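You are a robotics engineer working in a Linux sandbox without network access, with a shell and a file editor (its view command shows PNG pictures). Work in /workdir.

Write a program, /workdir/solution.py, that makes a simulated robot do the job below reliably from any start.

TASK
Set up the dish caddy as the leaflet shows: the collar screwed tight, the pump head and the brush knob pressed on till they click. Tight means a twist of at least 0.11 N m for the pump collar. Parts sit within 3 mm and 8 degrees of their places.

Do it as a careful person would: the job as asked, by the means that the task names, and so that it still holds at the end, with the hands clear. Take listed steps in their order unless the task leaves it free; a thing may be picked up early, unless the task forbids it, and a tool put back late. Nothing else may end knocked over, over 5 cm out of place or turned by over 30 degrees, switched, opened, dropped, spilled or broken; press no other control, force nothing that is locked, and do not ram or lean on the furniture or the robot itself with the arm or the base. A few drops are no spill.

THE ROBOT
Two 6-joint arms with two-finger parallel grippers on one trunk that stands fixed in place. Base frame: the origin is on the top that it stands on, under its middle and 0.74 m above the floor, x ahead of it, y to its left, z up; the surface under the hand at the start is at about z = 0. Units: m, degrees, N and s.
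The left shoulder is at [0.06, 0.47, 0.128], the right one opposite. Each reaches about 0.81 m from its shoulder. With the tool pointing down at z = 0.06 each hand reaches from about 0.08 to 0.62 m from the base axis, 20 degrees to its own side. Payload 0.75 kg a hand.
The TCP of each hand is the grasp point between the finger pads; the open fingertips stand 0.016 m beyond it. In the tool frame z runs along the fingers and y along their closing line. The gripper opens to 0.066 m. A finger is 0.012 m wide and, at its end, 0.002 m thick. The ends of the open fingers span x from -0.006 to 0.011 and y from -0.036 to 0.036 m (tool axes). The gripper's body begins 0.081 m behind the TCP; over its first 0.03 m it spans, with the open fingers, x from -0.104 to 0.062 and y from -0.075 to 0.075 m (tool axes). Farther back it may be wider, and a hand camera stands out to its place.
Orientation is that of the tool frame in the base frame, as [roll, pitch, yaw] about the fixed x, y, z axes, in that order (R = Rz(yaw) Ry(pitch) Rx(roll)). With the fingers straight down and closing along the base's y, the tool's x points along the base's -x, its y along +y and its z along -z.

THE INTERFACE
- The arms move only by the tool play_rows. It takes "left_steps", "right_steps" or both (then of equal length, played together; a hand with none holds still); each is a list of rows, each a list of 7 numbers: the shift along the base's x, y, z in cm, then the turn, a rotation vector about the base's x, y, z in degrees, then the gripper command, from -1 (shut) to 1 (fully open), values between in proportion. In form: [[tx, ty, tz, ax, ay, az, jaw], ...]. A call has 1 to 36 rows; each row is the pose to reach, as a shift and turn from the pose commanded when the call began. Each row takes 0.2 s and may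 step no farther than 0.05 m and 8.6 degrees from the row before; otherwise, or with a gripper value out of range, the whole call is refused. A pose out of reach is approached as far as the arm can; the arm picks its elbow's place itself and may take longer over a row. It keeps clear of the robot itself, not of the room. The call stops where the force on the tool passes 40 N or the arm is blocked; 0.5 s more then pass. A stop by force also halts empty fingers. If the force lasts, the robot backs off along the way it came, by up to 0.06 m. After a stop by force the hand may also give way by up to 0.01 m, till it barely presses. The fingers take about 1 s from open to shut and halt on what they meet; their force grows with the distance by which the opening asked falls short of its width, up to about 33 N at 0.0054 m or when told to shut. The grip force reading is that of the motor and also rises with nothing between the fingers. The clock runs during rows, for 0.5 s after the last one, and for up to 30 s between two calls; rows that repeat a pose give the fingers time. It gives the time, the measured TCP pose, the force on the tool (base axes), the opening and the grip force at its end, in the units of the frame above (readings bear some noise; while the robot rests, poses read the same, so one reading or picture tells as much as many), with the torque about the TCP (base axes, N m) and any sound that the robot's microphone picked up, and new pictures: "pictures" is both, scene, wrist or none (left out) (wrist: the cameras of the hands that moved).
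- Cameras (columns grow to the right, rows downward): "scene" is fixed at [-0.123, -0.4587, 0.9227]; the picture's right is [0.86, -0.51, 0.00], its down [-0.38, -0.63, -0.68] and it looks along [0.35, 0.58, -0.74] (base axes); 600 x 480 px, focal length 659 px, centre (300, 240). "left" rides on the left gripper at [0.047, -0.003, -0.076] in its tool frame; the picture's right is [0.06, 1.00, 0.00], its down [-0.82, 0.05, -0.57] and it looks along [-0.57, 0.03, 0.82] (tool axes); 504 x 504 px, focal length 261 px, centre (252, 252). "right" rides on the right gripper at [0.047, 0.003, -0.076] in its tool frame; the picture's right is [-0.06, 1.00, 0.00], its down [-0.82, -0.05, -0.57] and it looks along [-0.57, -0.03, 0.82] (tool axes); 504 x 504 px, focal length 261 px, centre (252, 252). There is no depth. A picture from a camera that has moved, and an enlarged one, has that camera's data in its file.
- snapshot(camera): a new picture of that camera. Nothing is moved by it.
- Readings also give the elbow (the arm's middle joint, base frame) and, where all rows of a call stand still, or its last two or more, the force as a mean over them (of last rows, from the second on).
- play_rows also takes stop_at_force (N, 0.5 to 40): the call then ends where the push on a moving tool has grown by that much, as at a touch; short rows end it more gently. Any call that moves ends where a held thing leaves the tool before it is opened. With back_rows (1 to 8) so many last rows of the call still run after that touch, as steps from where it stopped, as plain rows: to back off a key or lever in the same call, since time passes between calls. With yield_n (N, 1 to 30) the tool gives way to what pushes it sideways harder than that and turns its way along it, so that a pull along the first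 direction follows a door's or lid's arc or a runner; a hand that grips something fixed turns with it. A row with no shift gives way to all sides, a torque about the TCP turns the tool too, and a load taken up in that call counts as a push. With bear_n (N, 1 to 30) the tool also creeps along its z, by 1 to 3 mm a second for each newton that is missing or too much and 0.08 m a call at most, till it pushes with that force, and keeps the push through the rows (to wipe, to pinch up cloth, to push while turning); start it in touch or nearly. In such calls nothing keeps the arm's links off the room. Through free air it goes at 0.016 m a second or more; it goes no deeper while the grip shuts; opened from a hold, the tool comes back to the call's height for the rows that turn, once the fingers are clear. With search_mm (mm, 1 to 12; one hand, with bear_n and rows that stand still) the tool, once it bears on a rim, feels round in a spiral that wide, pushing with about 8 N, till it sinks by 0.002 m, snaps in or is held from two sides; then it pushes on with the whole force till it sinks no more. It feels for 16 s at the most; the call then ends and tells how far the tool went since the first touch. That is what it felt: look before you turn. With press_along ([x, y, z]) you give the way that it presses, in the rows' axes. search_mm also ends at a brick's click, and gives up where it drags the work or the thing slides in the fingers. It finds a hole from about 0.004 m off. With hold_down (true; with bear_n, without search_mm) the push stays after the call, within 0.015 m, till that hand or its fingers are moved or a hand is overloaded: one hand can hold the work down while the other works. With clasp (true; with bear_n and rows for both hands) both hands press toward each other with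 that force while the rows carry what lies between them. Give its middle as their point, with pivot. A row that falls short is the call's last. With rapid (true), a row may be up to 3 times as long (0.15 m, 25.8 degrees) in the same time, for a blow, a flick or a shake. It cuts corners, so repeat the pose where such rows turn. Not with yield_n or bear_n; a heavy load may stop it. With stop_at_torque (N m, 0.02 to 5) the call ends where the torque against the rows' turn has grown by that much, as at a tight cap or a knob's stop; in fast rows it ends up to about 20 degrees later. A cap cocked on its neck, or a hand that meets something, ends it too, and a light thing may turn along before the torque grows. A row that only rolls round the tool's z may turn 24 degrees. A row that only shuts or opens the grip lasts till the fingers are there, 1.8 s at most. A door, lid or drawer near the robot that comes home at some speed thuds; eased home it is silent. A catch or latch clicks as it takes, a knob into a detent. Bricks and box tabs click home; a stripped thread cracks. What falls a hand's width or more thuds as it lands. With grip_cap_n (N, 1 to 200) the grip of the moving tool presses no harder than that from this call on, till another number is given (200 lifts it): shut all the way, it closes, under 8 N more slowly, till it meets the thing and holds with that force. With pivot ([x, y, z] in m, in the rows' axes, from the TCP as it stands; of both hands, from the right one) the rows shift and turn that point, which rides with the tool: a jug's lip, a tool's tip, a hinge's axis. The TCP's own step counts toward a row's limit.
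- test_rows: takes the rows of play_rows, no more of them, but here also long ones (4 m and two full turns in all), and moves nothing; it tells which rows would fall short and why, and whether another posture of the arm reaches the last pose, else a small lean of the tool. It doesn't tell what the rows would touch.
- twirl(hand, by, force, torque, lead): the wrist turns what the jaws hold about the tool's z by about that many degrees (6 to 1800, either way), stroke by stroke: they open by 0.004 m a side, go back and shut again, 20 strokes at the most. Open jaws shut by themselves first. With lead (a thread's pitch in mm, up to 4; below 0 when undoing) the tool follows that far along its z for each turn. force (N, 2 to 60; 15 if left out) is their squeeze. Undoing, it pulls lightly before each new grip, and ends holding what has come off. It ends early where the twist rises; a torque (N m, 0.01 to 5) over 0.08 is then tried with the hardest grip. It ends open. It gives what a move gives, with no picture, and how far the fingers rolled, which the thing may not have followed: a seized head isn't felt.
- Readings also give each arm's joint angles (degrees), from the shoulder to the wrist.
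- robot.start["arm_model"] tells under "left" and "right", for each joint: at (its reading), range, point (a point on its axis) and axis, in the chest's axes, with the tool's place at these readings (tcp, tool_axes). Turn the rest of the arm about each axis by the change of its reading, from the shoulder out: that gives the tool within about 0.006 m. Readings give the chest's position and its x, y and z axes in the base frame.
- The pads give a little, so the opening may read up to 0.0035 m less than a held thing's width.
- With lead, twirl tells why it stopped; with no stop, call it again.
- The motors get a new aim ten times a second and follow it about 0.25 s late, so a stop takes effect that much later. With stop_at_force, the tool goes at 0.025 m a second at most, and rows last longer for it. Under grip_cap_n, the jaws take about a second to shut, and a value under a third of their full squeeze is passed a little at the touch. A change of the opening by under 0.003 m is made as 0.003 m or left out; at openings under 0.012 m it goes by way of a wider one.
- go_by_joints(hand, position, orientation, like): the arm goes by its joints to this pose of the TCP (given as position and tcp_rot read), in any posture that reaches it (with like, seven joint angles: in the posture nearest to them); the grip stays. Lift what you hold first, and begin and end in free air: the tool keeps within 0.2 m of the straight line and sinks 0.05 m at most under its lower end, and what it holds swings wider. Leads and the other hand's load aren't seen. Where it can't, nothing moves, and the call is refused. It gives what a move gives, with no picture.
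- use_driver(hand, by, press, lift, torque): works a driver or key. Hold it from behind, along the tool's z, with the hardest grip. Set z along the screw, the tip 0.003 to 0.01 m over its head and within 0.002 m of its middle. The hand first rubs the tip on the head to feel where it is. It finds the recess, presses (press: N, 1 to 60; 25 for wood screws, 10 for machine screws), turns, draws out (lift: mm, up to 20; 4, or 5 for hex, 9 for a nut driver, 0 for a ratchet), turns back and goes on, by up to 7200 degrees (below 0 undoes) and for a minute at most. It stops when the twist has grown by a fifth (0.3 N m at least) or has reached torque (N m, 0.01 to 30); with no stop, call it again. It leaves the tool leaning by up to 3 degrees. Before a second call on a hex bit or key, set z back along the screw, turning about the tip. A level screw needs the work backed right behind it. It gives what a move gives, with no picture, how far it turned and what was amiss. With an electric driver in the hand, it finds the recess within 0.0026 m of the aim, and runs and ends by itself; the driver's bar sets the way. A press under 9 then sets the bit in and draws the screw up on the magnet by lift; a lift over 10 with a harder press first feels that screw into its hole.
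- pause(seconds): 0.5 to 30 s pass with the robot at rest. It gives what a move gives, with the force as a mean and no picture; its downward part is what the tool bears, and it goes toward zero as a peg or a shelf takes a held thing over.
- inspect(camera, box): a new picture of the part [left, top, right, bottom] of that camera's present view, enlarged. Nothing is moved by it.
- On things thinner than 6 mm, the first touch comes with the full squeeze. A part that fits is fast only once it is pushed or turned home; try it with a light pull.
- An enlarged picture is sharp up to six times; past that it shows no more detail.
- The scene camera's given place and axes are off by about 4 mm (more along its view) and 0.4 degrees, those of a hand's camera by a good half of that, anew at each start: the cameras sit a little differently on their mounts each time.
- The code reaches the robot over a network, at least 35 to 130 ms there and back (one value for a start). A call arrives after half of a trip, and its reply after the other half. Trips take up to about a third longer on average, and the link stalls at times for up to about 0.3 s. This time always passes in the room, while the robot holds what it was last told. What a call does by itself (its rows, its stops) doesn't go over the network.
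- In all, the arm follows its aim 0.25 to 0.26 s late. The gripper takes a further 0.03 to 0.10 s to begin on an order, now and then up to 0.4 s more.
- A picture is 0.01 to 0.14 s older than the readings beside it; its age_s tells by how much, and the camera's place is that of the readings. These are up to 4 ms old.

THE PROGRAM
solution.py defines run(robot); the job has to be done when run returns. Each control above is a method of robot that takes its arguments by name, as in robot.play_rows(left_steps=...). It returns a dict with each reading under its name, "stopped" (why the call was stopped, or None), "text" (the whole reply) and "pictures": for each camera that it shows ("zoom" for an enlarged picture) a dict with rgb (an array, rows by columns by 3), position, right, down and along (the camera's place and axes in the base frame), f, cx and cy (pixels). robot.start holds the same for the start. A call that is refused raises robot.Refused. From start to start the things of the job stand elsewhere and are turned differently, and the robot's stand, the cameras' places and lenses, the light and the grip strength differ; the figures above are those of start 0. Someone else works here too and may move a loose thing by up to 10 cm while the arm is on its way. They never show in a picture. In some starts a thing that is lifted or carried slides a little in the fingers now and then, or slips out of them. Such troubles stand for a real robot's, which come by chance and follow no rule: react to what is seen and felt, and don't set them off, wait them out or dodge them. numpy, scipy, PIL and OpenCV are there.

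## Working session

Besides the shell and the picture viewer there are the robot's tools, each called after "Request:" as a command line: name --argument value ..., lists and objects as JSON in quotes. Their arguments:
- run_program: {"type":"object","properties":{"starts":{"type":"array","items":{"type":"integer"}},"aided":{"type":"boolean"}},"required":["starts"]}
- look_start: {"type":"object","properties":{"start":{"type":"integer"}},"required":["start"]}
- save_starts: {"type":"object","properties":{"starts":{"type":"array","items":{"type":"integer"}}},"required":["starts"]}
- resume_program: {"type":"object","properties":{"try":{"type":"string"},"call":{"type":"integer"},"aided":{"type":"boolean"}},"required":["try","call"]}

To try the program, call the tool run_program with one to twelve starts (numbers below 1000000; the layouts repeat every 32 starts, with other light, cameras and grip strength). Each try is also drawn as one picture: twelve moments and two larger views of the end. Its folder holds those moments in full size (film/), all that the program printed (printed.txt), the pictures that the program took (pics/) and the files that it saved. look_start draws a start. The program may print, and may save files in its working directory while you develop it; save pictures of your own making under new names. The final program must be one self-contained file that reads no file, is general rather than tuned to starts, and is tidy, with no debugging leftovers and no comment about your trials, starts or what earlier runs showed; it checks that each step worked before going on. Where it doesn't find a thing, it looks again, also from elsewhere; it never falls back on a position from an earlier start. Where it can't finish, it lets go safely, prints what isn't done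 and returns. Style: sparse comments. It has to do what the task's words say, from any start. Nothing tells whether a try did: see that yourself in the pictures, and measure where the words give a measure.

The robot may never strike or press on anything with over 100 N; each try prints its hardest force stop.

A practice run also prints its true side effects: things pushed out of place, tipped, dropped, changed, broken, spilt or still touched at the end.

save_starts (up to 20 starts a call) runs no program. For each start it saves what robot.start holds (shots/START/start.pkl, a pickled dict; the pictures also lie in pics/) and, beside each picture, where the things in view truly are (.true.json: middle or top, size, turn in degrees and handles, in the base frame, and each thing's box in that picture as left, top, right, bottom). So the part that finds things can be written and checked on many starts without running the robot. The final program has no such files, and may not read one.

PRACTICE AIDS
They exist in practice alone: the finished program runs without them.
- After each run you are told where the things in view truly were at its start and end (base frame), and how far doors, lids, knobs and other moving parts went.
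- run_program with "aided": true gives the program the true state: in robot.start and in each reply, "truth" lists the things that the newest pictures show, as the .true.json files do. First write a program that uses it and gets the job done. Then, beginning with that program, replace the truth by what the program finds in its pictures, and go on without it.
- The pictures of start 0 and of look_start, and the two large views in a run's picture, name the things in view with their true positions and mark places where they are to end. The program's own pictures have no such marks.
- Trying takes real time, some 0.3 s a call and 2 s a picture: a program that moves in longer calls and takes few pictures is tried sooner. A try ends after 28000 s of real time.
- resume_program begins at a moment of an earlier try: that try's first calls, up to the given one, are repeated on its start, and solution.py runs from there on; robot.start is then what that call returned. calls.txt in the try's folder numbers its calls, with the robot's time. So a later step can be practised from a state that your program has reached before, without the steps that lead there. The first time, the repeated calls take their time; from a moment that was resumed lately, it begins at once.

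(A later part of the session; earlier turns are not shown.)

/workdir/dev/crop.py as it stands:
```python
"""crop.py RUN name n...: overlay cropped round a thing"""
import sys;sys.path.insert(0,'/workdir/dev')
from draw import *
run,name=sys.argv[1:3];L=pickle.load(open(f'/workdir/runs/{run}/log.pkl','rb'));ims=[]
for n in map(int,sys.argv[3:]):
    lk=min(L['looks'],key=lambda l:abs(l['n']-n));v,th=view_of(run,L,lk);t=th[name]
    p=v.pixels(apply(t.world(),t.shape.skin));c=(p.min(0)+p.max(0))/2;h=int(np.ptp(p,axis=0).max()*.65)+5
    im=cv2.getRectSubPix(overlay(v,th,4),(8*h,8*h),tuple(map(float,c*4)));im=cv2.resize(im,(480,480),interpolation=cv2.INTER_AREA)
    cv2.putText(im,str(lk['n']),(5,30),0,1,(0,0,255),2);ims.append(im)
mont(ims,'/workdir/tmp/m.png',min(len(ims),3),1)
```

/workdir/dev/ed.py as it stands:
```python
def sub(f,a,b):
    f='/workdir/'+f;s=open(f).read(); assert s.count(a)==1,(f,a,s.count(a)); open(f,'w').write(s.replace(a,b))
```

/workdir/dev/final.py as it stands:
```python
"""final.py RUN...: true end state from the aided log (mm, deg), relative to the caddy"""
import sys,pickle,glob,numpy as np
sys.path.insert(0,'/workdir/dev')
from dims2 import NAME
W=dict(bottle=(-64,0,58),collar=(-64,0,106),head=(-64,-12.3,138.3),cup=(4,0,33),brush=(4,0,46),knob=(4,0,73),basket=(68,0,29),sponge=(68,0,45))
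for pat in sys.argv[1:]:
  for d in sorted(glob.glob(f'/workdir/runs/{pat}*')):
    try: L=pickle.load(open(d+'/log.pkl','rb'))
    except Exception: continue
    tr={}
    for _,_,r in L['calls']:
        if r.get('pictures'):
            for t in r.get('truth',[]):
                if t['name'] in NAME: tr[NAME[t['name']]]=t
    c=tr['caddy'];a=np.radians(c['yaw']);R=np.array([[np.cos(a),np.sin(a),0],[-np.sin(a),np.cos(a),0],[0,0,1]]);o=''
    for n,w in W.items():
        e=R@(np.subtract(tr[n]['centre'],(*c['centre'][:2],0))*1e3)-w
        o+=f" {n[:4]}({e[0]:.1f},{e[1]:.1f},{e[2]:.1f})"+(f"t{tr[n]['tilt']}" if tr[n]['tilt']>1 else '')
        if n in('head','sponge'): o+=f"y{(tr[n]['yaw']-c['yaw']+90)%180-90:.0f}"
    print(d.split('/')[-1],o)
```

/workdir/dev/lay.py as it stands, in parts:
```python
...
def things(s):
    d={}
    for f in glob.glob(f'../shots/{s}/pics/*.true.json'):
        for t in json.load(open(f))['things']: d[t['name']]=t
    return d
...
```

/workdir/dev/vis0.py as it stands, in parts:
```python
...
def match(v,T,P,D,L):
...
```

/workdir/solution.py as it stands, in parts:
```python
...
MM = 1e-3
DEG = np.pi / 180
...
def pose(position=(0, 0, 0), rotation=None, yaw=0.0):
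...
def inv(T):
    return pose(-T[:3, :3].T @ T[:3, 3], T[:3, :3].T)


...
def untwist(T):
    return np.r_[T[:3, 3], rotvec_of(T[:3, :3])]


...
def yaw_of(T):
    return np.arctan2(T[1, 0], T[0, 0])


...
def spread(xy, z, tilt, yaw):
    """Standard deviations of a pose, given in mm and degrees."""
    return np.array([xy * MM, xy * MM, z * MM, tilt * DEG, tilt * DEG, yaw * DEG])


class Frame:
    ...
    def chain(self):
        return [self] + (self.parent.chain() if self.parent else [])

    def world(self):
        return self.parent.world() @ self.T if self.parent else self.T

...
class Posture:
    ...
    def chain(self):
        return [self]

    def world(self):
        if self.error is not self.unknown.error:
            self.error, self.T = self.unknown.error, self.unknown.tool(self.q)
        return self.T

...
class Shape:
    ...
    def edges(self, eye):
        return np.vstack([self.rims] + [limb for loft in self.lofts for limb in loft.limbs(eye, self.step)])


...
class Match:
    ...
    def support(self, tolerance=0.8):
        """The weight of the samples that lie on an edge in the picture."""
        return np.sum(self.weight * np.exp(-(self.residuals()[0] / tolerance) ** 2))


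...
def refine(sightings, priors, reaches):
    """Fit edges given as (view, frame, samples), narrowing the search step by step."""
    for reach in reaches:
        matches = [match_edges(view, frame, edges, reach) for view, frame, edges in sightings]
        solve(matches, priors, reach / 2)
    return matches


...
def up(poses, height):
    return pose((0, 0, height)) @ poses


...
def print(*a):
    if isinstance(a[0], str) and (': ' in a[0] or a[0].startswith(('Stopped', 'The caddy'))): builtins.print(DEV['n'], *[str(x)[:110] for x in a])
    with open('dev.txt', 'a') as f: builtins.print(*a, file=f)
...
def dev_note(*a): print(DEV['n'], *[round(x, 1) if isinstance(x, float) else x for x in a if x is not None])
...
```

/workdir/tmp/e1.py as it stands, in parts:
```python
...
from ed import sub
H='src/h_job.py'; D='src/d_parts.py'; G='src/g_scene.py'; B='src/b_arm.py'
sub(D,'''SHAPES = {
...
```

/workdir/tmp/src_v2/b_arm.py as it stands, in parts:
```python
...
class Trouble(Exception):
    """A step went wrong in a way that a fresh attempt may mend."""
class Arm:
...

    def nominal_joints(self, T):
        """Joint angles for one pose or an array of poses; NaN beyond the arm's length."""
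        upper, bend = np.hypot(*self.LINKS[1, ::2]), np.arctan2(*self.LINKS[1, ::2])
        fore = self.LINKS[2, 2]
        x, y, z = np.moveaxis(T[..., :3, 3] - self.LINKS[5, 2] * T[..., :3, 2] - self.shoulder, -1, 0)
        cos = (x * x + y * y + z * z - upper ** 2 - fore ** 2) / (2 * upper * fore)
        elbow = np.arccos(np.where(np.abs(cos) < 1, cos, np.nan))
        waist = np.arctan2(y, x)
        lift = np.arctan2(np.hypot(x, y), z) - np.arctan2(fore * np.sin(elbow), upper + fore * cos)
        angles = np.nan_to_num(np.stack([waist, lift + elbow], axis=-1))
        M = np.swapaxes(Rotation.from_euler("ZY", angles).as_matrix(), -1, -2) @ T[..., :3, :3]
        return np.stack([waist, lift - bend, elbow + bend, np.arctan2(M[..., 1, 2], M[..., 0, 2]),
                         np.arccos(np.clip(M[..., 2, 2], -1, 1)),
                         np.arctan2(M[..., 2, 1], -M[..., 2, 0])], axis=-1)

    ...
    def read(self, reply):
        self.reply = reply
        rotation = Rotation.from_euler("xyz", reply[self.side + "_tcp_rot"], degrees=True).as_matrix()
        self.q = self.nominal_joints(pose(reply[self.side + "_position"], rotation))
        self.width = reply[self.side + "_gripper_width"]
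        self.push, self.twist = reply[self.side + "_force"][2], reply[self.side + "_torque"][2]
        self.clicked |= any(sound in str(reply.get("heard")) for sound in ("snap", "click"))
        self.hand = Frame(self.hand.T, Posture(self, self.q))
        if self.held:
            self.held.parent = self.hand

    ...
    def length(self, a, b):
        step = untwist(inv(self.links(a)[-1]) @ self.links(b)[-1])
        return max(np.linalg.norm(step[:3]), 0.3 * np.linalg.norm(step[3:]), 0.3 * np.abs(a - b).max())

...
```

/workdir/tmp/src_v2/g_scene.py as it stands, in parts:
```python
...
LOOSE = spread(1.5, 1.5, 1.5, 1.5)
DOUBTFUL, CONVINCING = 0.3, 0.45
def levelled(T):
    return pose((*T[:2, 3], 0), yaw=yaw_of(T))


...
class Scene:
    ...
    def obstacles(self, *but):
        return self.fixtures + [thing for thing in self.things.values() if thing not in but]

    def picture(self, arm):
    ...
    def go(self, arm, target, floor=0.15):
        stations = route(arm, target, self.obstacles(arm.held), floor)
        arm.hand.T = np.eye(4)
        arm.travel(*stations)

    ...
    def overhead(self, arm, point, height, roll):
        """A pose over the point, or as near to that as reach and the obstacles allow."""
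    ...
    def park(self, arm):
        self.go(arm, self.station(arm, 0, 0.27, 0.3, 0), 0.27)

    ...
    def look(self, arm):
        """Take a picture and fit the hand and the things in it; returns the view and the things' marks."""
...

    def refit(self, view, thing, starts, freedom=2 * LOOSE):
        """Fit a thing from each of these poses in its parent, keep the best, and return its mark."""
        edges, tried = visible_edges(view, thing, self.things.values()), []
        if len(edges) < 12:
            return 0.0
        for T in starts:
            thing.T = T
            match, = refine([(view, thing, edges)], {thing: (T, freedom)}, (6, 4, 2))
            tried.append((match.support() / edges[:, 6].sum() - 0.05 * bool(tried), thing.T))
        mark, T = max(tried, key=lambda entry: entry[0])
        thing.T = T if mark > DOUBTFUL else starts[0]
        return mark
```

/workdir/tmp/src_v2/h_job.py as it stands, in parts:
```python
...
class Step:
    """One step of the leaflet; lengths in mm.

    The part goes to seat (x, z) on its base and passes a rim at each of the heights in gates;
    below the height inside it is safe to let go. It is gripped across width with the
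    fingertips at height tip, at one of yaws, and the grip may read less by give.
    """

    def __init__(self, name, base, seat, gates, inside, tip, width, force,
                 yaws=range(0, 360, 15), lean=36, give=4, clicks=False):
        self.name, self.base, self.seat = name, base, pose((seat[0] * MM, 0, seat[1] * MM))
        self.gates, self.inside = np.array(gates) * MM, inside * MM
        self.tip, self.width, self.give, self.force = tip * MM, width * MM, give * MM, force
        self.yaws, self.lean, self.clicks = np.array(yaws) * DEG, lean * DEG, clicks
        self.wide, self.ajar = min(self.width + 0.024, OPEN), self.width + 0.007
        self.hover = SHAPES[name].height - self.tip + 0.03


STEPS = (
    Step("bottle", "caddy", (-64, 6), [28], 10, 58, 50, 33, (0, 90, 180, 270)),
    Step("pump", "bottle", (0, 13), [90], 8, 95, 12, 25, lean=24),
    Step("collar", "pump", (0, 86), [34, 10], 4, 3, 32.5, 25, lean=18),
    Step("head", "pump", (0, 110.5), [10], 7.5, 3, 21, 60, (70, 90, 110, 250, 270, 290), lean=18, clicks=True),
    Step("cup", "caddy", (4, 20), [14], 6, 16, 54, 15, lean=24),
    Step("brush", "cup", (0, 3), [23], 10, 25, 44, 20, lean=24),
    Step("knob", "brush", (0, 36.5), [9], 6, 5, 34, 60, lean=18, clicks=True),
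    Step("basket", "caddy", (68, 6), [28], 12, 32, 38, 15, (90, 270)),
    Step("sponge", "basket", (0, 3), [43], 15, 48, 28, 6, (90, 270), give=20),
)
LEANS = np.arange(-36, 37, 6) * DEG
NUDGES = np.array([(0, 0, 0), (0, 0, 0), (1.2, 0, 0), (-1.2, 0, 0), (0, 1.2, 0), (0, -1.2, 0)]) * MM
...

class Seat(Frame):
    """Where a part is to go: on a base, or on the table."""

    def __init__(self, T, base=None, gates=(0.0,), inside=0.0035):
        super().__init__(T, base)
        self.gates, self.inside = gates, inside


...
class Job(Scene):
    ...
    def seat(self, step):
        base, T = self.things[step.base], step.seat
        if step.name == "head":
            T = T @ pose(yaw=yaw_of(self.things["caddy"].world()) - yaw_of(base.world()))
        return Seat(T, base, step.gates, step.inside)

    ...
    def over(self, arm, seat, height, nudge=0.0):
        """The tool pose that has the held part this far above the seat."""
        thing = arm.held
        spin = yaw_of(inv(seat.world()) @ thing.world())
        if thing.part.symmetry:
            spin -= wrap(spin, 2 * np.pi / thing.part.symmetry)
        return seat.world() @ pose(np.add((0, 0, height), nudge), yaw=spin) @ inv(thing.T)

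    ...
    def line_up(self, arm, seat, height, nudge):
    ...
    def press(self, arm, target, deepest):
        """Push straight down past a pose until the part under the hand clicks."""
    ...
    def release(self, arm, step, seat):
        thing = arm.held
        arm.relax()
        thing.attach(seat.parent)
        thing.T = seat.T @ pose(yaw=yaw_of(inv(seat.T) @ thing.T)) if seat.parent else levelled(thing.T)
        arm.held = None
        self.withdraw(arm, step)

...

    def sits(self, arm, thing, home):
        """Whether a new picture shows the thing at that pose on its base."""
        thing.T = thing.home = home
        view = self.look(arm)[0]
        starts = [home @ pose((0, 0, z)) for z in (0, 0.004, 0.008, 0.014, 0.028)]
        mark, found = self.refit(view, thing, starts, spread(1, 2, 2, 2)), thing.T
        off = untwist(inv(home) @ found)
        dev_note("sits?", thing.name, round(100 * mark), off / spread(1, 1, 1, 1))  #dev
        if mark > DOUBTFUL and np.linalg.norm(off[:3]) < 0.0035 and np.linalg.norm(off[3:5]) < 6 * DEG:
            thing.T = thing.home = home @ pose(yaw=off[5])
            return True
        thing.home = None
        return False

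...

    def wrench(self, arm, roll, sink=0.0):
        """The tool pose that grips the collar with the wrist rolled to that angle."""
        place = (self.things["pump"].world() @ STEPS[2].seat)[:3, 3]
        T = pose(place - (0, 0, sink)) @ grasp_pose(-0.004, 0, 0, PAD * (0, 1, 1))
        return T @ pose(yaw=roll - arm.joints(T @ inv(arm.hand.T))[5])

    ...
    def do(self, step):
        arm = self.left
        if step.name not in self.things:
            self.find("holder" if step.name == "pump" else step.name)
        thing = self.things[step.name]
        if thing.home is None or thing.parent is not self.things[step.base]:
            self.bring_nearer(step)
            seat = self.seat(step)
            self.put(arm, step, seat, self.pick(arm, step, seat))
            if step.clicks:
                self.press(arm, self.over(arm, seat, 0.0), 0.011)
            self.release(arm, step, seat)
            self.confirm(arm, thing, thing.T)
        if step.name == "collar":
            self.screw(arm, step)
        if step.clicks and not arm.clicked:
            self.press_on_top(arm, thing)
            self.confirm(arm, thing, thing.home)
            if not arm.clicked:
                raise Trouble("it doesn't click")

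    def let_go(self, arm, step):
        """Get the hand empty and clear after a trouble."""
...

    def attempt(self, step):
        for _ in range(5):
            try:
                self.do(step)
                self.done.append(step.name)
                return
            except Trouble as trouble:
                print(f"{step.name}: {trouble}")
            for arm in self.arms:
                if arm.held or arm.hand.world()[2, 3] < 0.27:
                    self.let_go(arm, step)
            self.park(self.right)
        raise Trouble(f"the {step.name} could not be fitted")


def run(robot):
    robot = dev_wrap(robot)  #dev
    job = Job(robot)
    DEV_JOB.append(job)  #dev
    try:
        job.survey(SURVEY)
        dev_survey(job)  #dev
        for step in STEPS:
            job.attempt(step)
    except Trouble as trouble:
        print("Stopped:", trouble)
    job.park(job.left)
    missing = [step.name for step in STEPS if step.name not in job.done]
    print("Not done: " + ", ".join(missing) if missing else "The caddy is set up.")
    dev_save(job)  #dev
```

View /workdir/tmp/m.png

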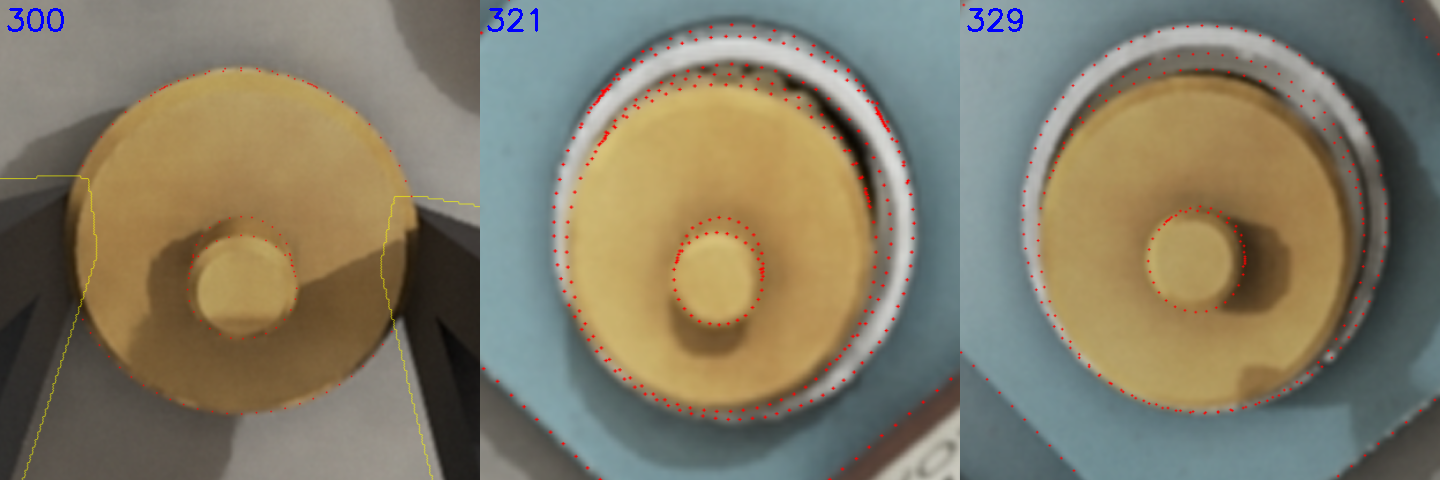

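```bash
cd /workdir && cat > tmp/e2.py <<'EOF'
import sys; sys.path.insert(0,'/workdir/dev')
from ed import sub
H='src/h_job.py'; D='src/d_parts.py'; G='src/g_scene.py'; B='src/b_arm.py'
sub(B,'''    def nominal_joints(self, T):
        """Joint angles for one pose or an array of poses; NaN beyond the arm's length."""''','''    def nominal_joints(self, T, beyond=np.nan):
        """Joint angles for one pose or an array of poses; beyond the arm's length, the elbow gets that angle."""''')
sub(B,'''        elbow = np.arccos(np.where(np.abs(cos) < 1, cos, np.nan))''','''        elbow = np.where(np.abs(cos) < 1, np.arccos(np.clip(cos, -1, 1)), beyond)''')
sub(B,'''        self.q = self.nominal_joints(pose(reply[self.side + "_position"], rotation))''','''        self.q = self.nominal_joints(pose(reply[self.side + "_position"], rotation), beyond=0.0)''')
sub(G,'''        return self.fixtures + [thing for thing in self.things.values() if thing not in but]
''','''        return self.fixtures + [thing for thing in self.things.values() if not set(but) & set(thing.chain())]
''')
s=open(G).read()
a=s.index('    def refit(')
s=s[:a]+'''    def refit(self, view, thing, starts, freedom=2 * LOOSE):
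        """Fit a thing and its riders from each of these poses in its parent; keep the best and return its mark."""
        thing.T, tried = starts[0], []
        sightings = self.sightings(view, [other for other in self.things.values() if thing in other.chain()])
        if not sightings:
            return 0.0
        for T in starts:
            thing.T = T
            matches = refine(sightings, {thing: (T, freedom)}, (6, 4, 2))
            mark = sum(match.support() for match in matches) / sum(edges[:, 6].sum() for *_, edges in sightings)
            tried.append((mark - 0.05 * bool(tried), thing.T))
        mark, T = max(tried, key=lambda entry: entry[0])
        thing.T = T if mark > DOUBTFUL else starts[0]
        return mark
'''
open(G,'w').write(s)
sub(H,'''    fingertips at height tip, at one of yaws, and the grip may read less by give.
''','''    fingertips at height tip, at one of yaws, and the grip may read less by give.
    A loose part has room to lie off centre on its seat.
''')
sub(H,'lean=36, give=4, clicks=False):','lean=36, give=4, clicks=False, loose=False):')
sub(H,'self.yaws, self.lean, self.clicks = np.array(yaws) * DEG, lean * DEG, clicks','self.yaws, self.lean, self.clicks, self.loose = np.array(yaws) * DEG, lean * DEG, clicks, loose')
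sub(H,'25, 44, 20, lean=24),','25, 44, 20, lean=24, loose=True),')
sub(H,'(90, 270), give=20),','(90, 270), give=20, loose=True),')
sub(H,'''LEANS = np''','''STEP_OF = {step.name: step for step in STEPS}
LEANS = np''')
sub(H,"STEPS[2].seat",'STEP_OF["collar"].seat')
s=open(H).read()
a=s.index('    def sits('); b=s.index('    def wrench(')
s=s[:a]+'''    def centre(self, arm, step):
        """Bring a loose part, or the one under the held part, to the middle of its seat."""
        base = self.things[step.base]
        if self.is_loose(base):
            base.T = base.home = on_seat(STEP_OF[base.name].seat, base.T)
        if step.loose or self.is_loose(base):
            self.line_up(arm, Seat(base.T @ step.seat, base.parent), 0.5 * MM, 0.0)

    @staticmethod
    def is_loose(thing):
        return thing.name in STEP_OF and STEP_OF[thing.name].loose

    def settle(self, view, thing):
        """Fit a part within the play that its seat gives it; returns its mark."""
        if not self.is_loose(thing):
            return self.refit(view, thing, [thing.home], spread(0.5, 0.3, 0.7, 1.5))
        middle = on_seat(STEP_OF[thing.name].seat, thing.home)
        starts = [middle @ pose((x * MM, y * MM, 0)) for x in (0, -2, 2) for y in (0, -2, 2)]
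        mark = self.refit(view, thing, starts, spread(1.2, 0.3, 0.5, 2))
        thing.home = up(levelled(thing.T), middle[2, 3])
        return mark

    def sits(self, arm, thing, home):
        """Whether a new picture shows the thing down on its seat rather than above it."""
        thing.T = thing.home = home
        view = self.look(arm)[0]
        if self.is_loose(thing.parent):
            self.settle(view, thing.parent)
        raised = self.refit(view, thing, [up(home, z * MM) for z in (5, 10, 16, 28)], LOOSE)
        higher = thing.T
        seated = self.settle(view, thing)
        dev_note("sits?", thing.name, round(100 * seated), round(100 * raised), untwist(inv(home) @ thing.T) / spread(1, 1, 1, 1))  #dev
        if seated > max(CONVINCING, raised - 0.15):
            thing.T = thing.home = on_seat(thing.home, thing.T)
            return True
        thing.T, thing.home = higher if raised > CONVINCING else home, None
        return False

    def confirm(self, arm, thing, home):
        if self.sits(arm, thing, home):
            return
        height = max(0.17, (thing.parent.world() @ home)[2, 3] + 0.1)
        for roll in (-90, 90):
            self.go(arm, self.overhead(arm, thing.parent.world()[:3, 3], height, roll))
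            if self.sits(arm, thing, home):
                return
        raise Trouble("it doesn't sit right")

'''+s[b:]
a=s.index('    def attempt('); b=s.index('def run(')
s=s[:a]+'''    def attempt(self, step):
        try:
            self.do(step)
            self.done.append(step.name)
        except Trouble as trouble:
            print(f"{step.name}: {trouble}")
            for arm in self.arms:
                if arm.held or arm.hand.world()[2, 3] < 0.27:
                    self.let_go(arm, step)
            self.park(self.right)

    def left_to_do(self):
        return [step for step in STEPS if step.name not in self.done]

    def work(self):
        tries = dict.fromkeys(STEPS, 0)
        while self.left_to_do():
            step = self.left_to_do()[0]
            tries[step] += 1
            if tries[step] > 6:
                raise Trouble(f"the {step.name} could not be fitted")
            self.attempt(step)
            for each in STEPS:
                if each.loose and each.name in self.done:
                    thing = self.things[each.name]
                    off = np.linalg.norm((thing.T - each.seat)[:2, 3])
                    dev_note("off centre", each.name, off / MM)  #dev
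                    if off > (1.7 if tries[each] < 3 else 2.5) * MM:
                        print(f"{each.name}: it is off centre")
                        self.done.remove(each.name)
                        thing.home = None


'''+s[b:]
open(H,'w').write(s)
sub(H,'''        for step in STEPS:
            job.attempt(step)
''','''        job.work()
''')
sub(H,'missing = [step.name for step in STEPS if step.name not in job.done]','missing = [step.name for step in job.left_to_do()]')
sub(H,'''        thing.T = seat.T @ pose(yaw=yaw_of(inv(seat.T) @ thing.T)) if seat.parent else levelled(thing.T)''','''        thing.T = on_seat(seat.T, thing.T) if seat.parent else levelled(thing.T)''')
sub(H,'''class Seat(Frame):''','''def on_seat(seat, T):
    """The seat's pose, turned about its axis as T is."""
    return seat @ pose(yaw=yaw_of(inv(seat) @ T))


class Seat(Frame):''')
sub(H,'''                self.press(arm, self.over(arm, seat, 0.0), 0.011)
''','''                self.press(arm, self.over(arm, seat, 0.0), 0.011)
            if arm.clicked or not step.clicks:
                self.centre(arm, step)
''')
EOF
python3 tmp/e2.py && python3 build.py && python3 -c "import solution" && grep -n "def attempt" solution.py
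```

```text
1671:    def attempt(self, step):
```

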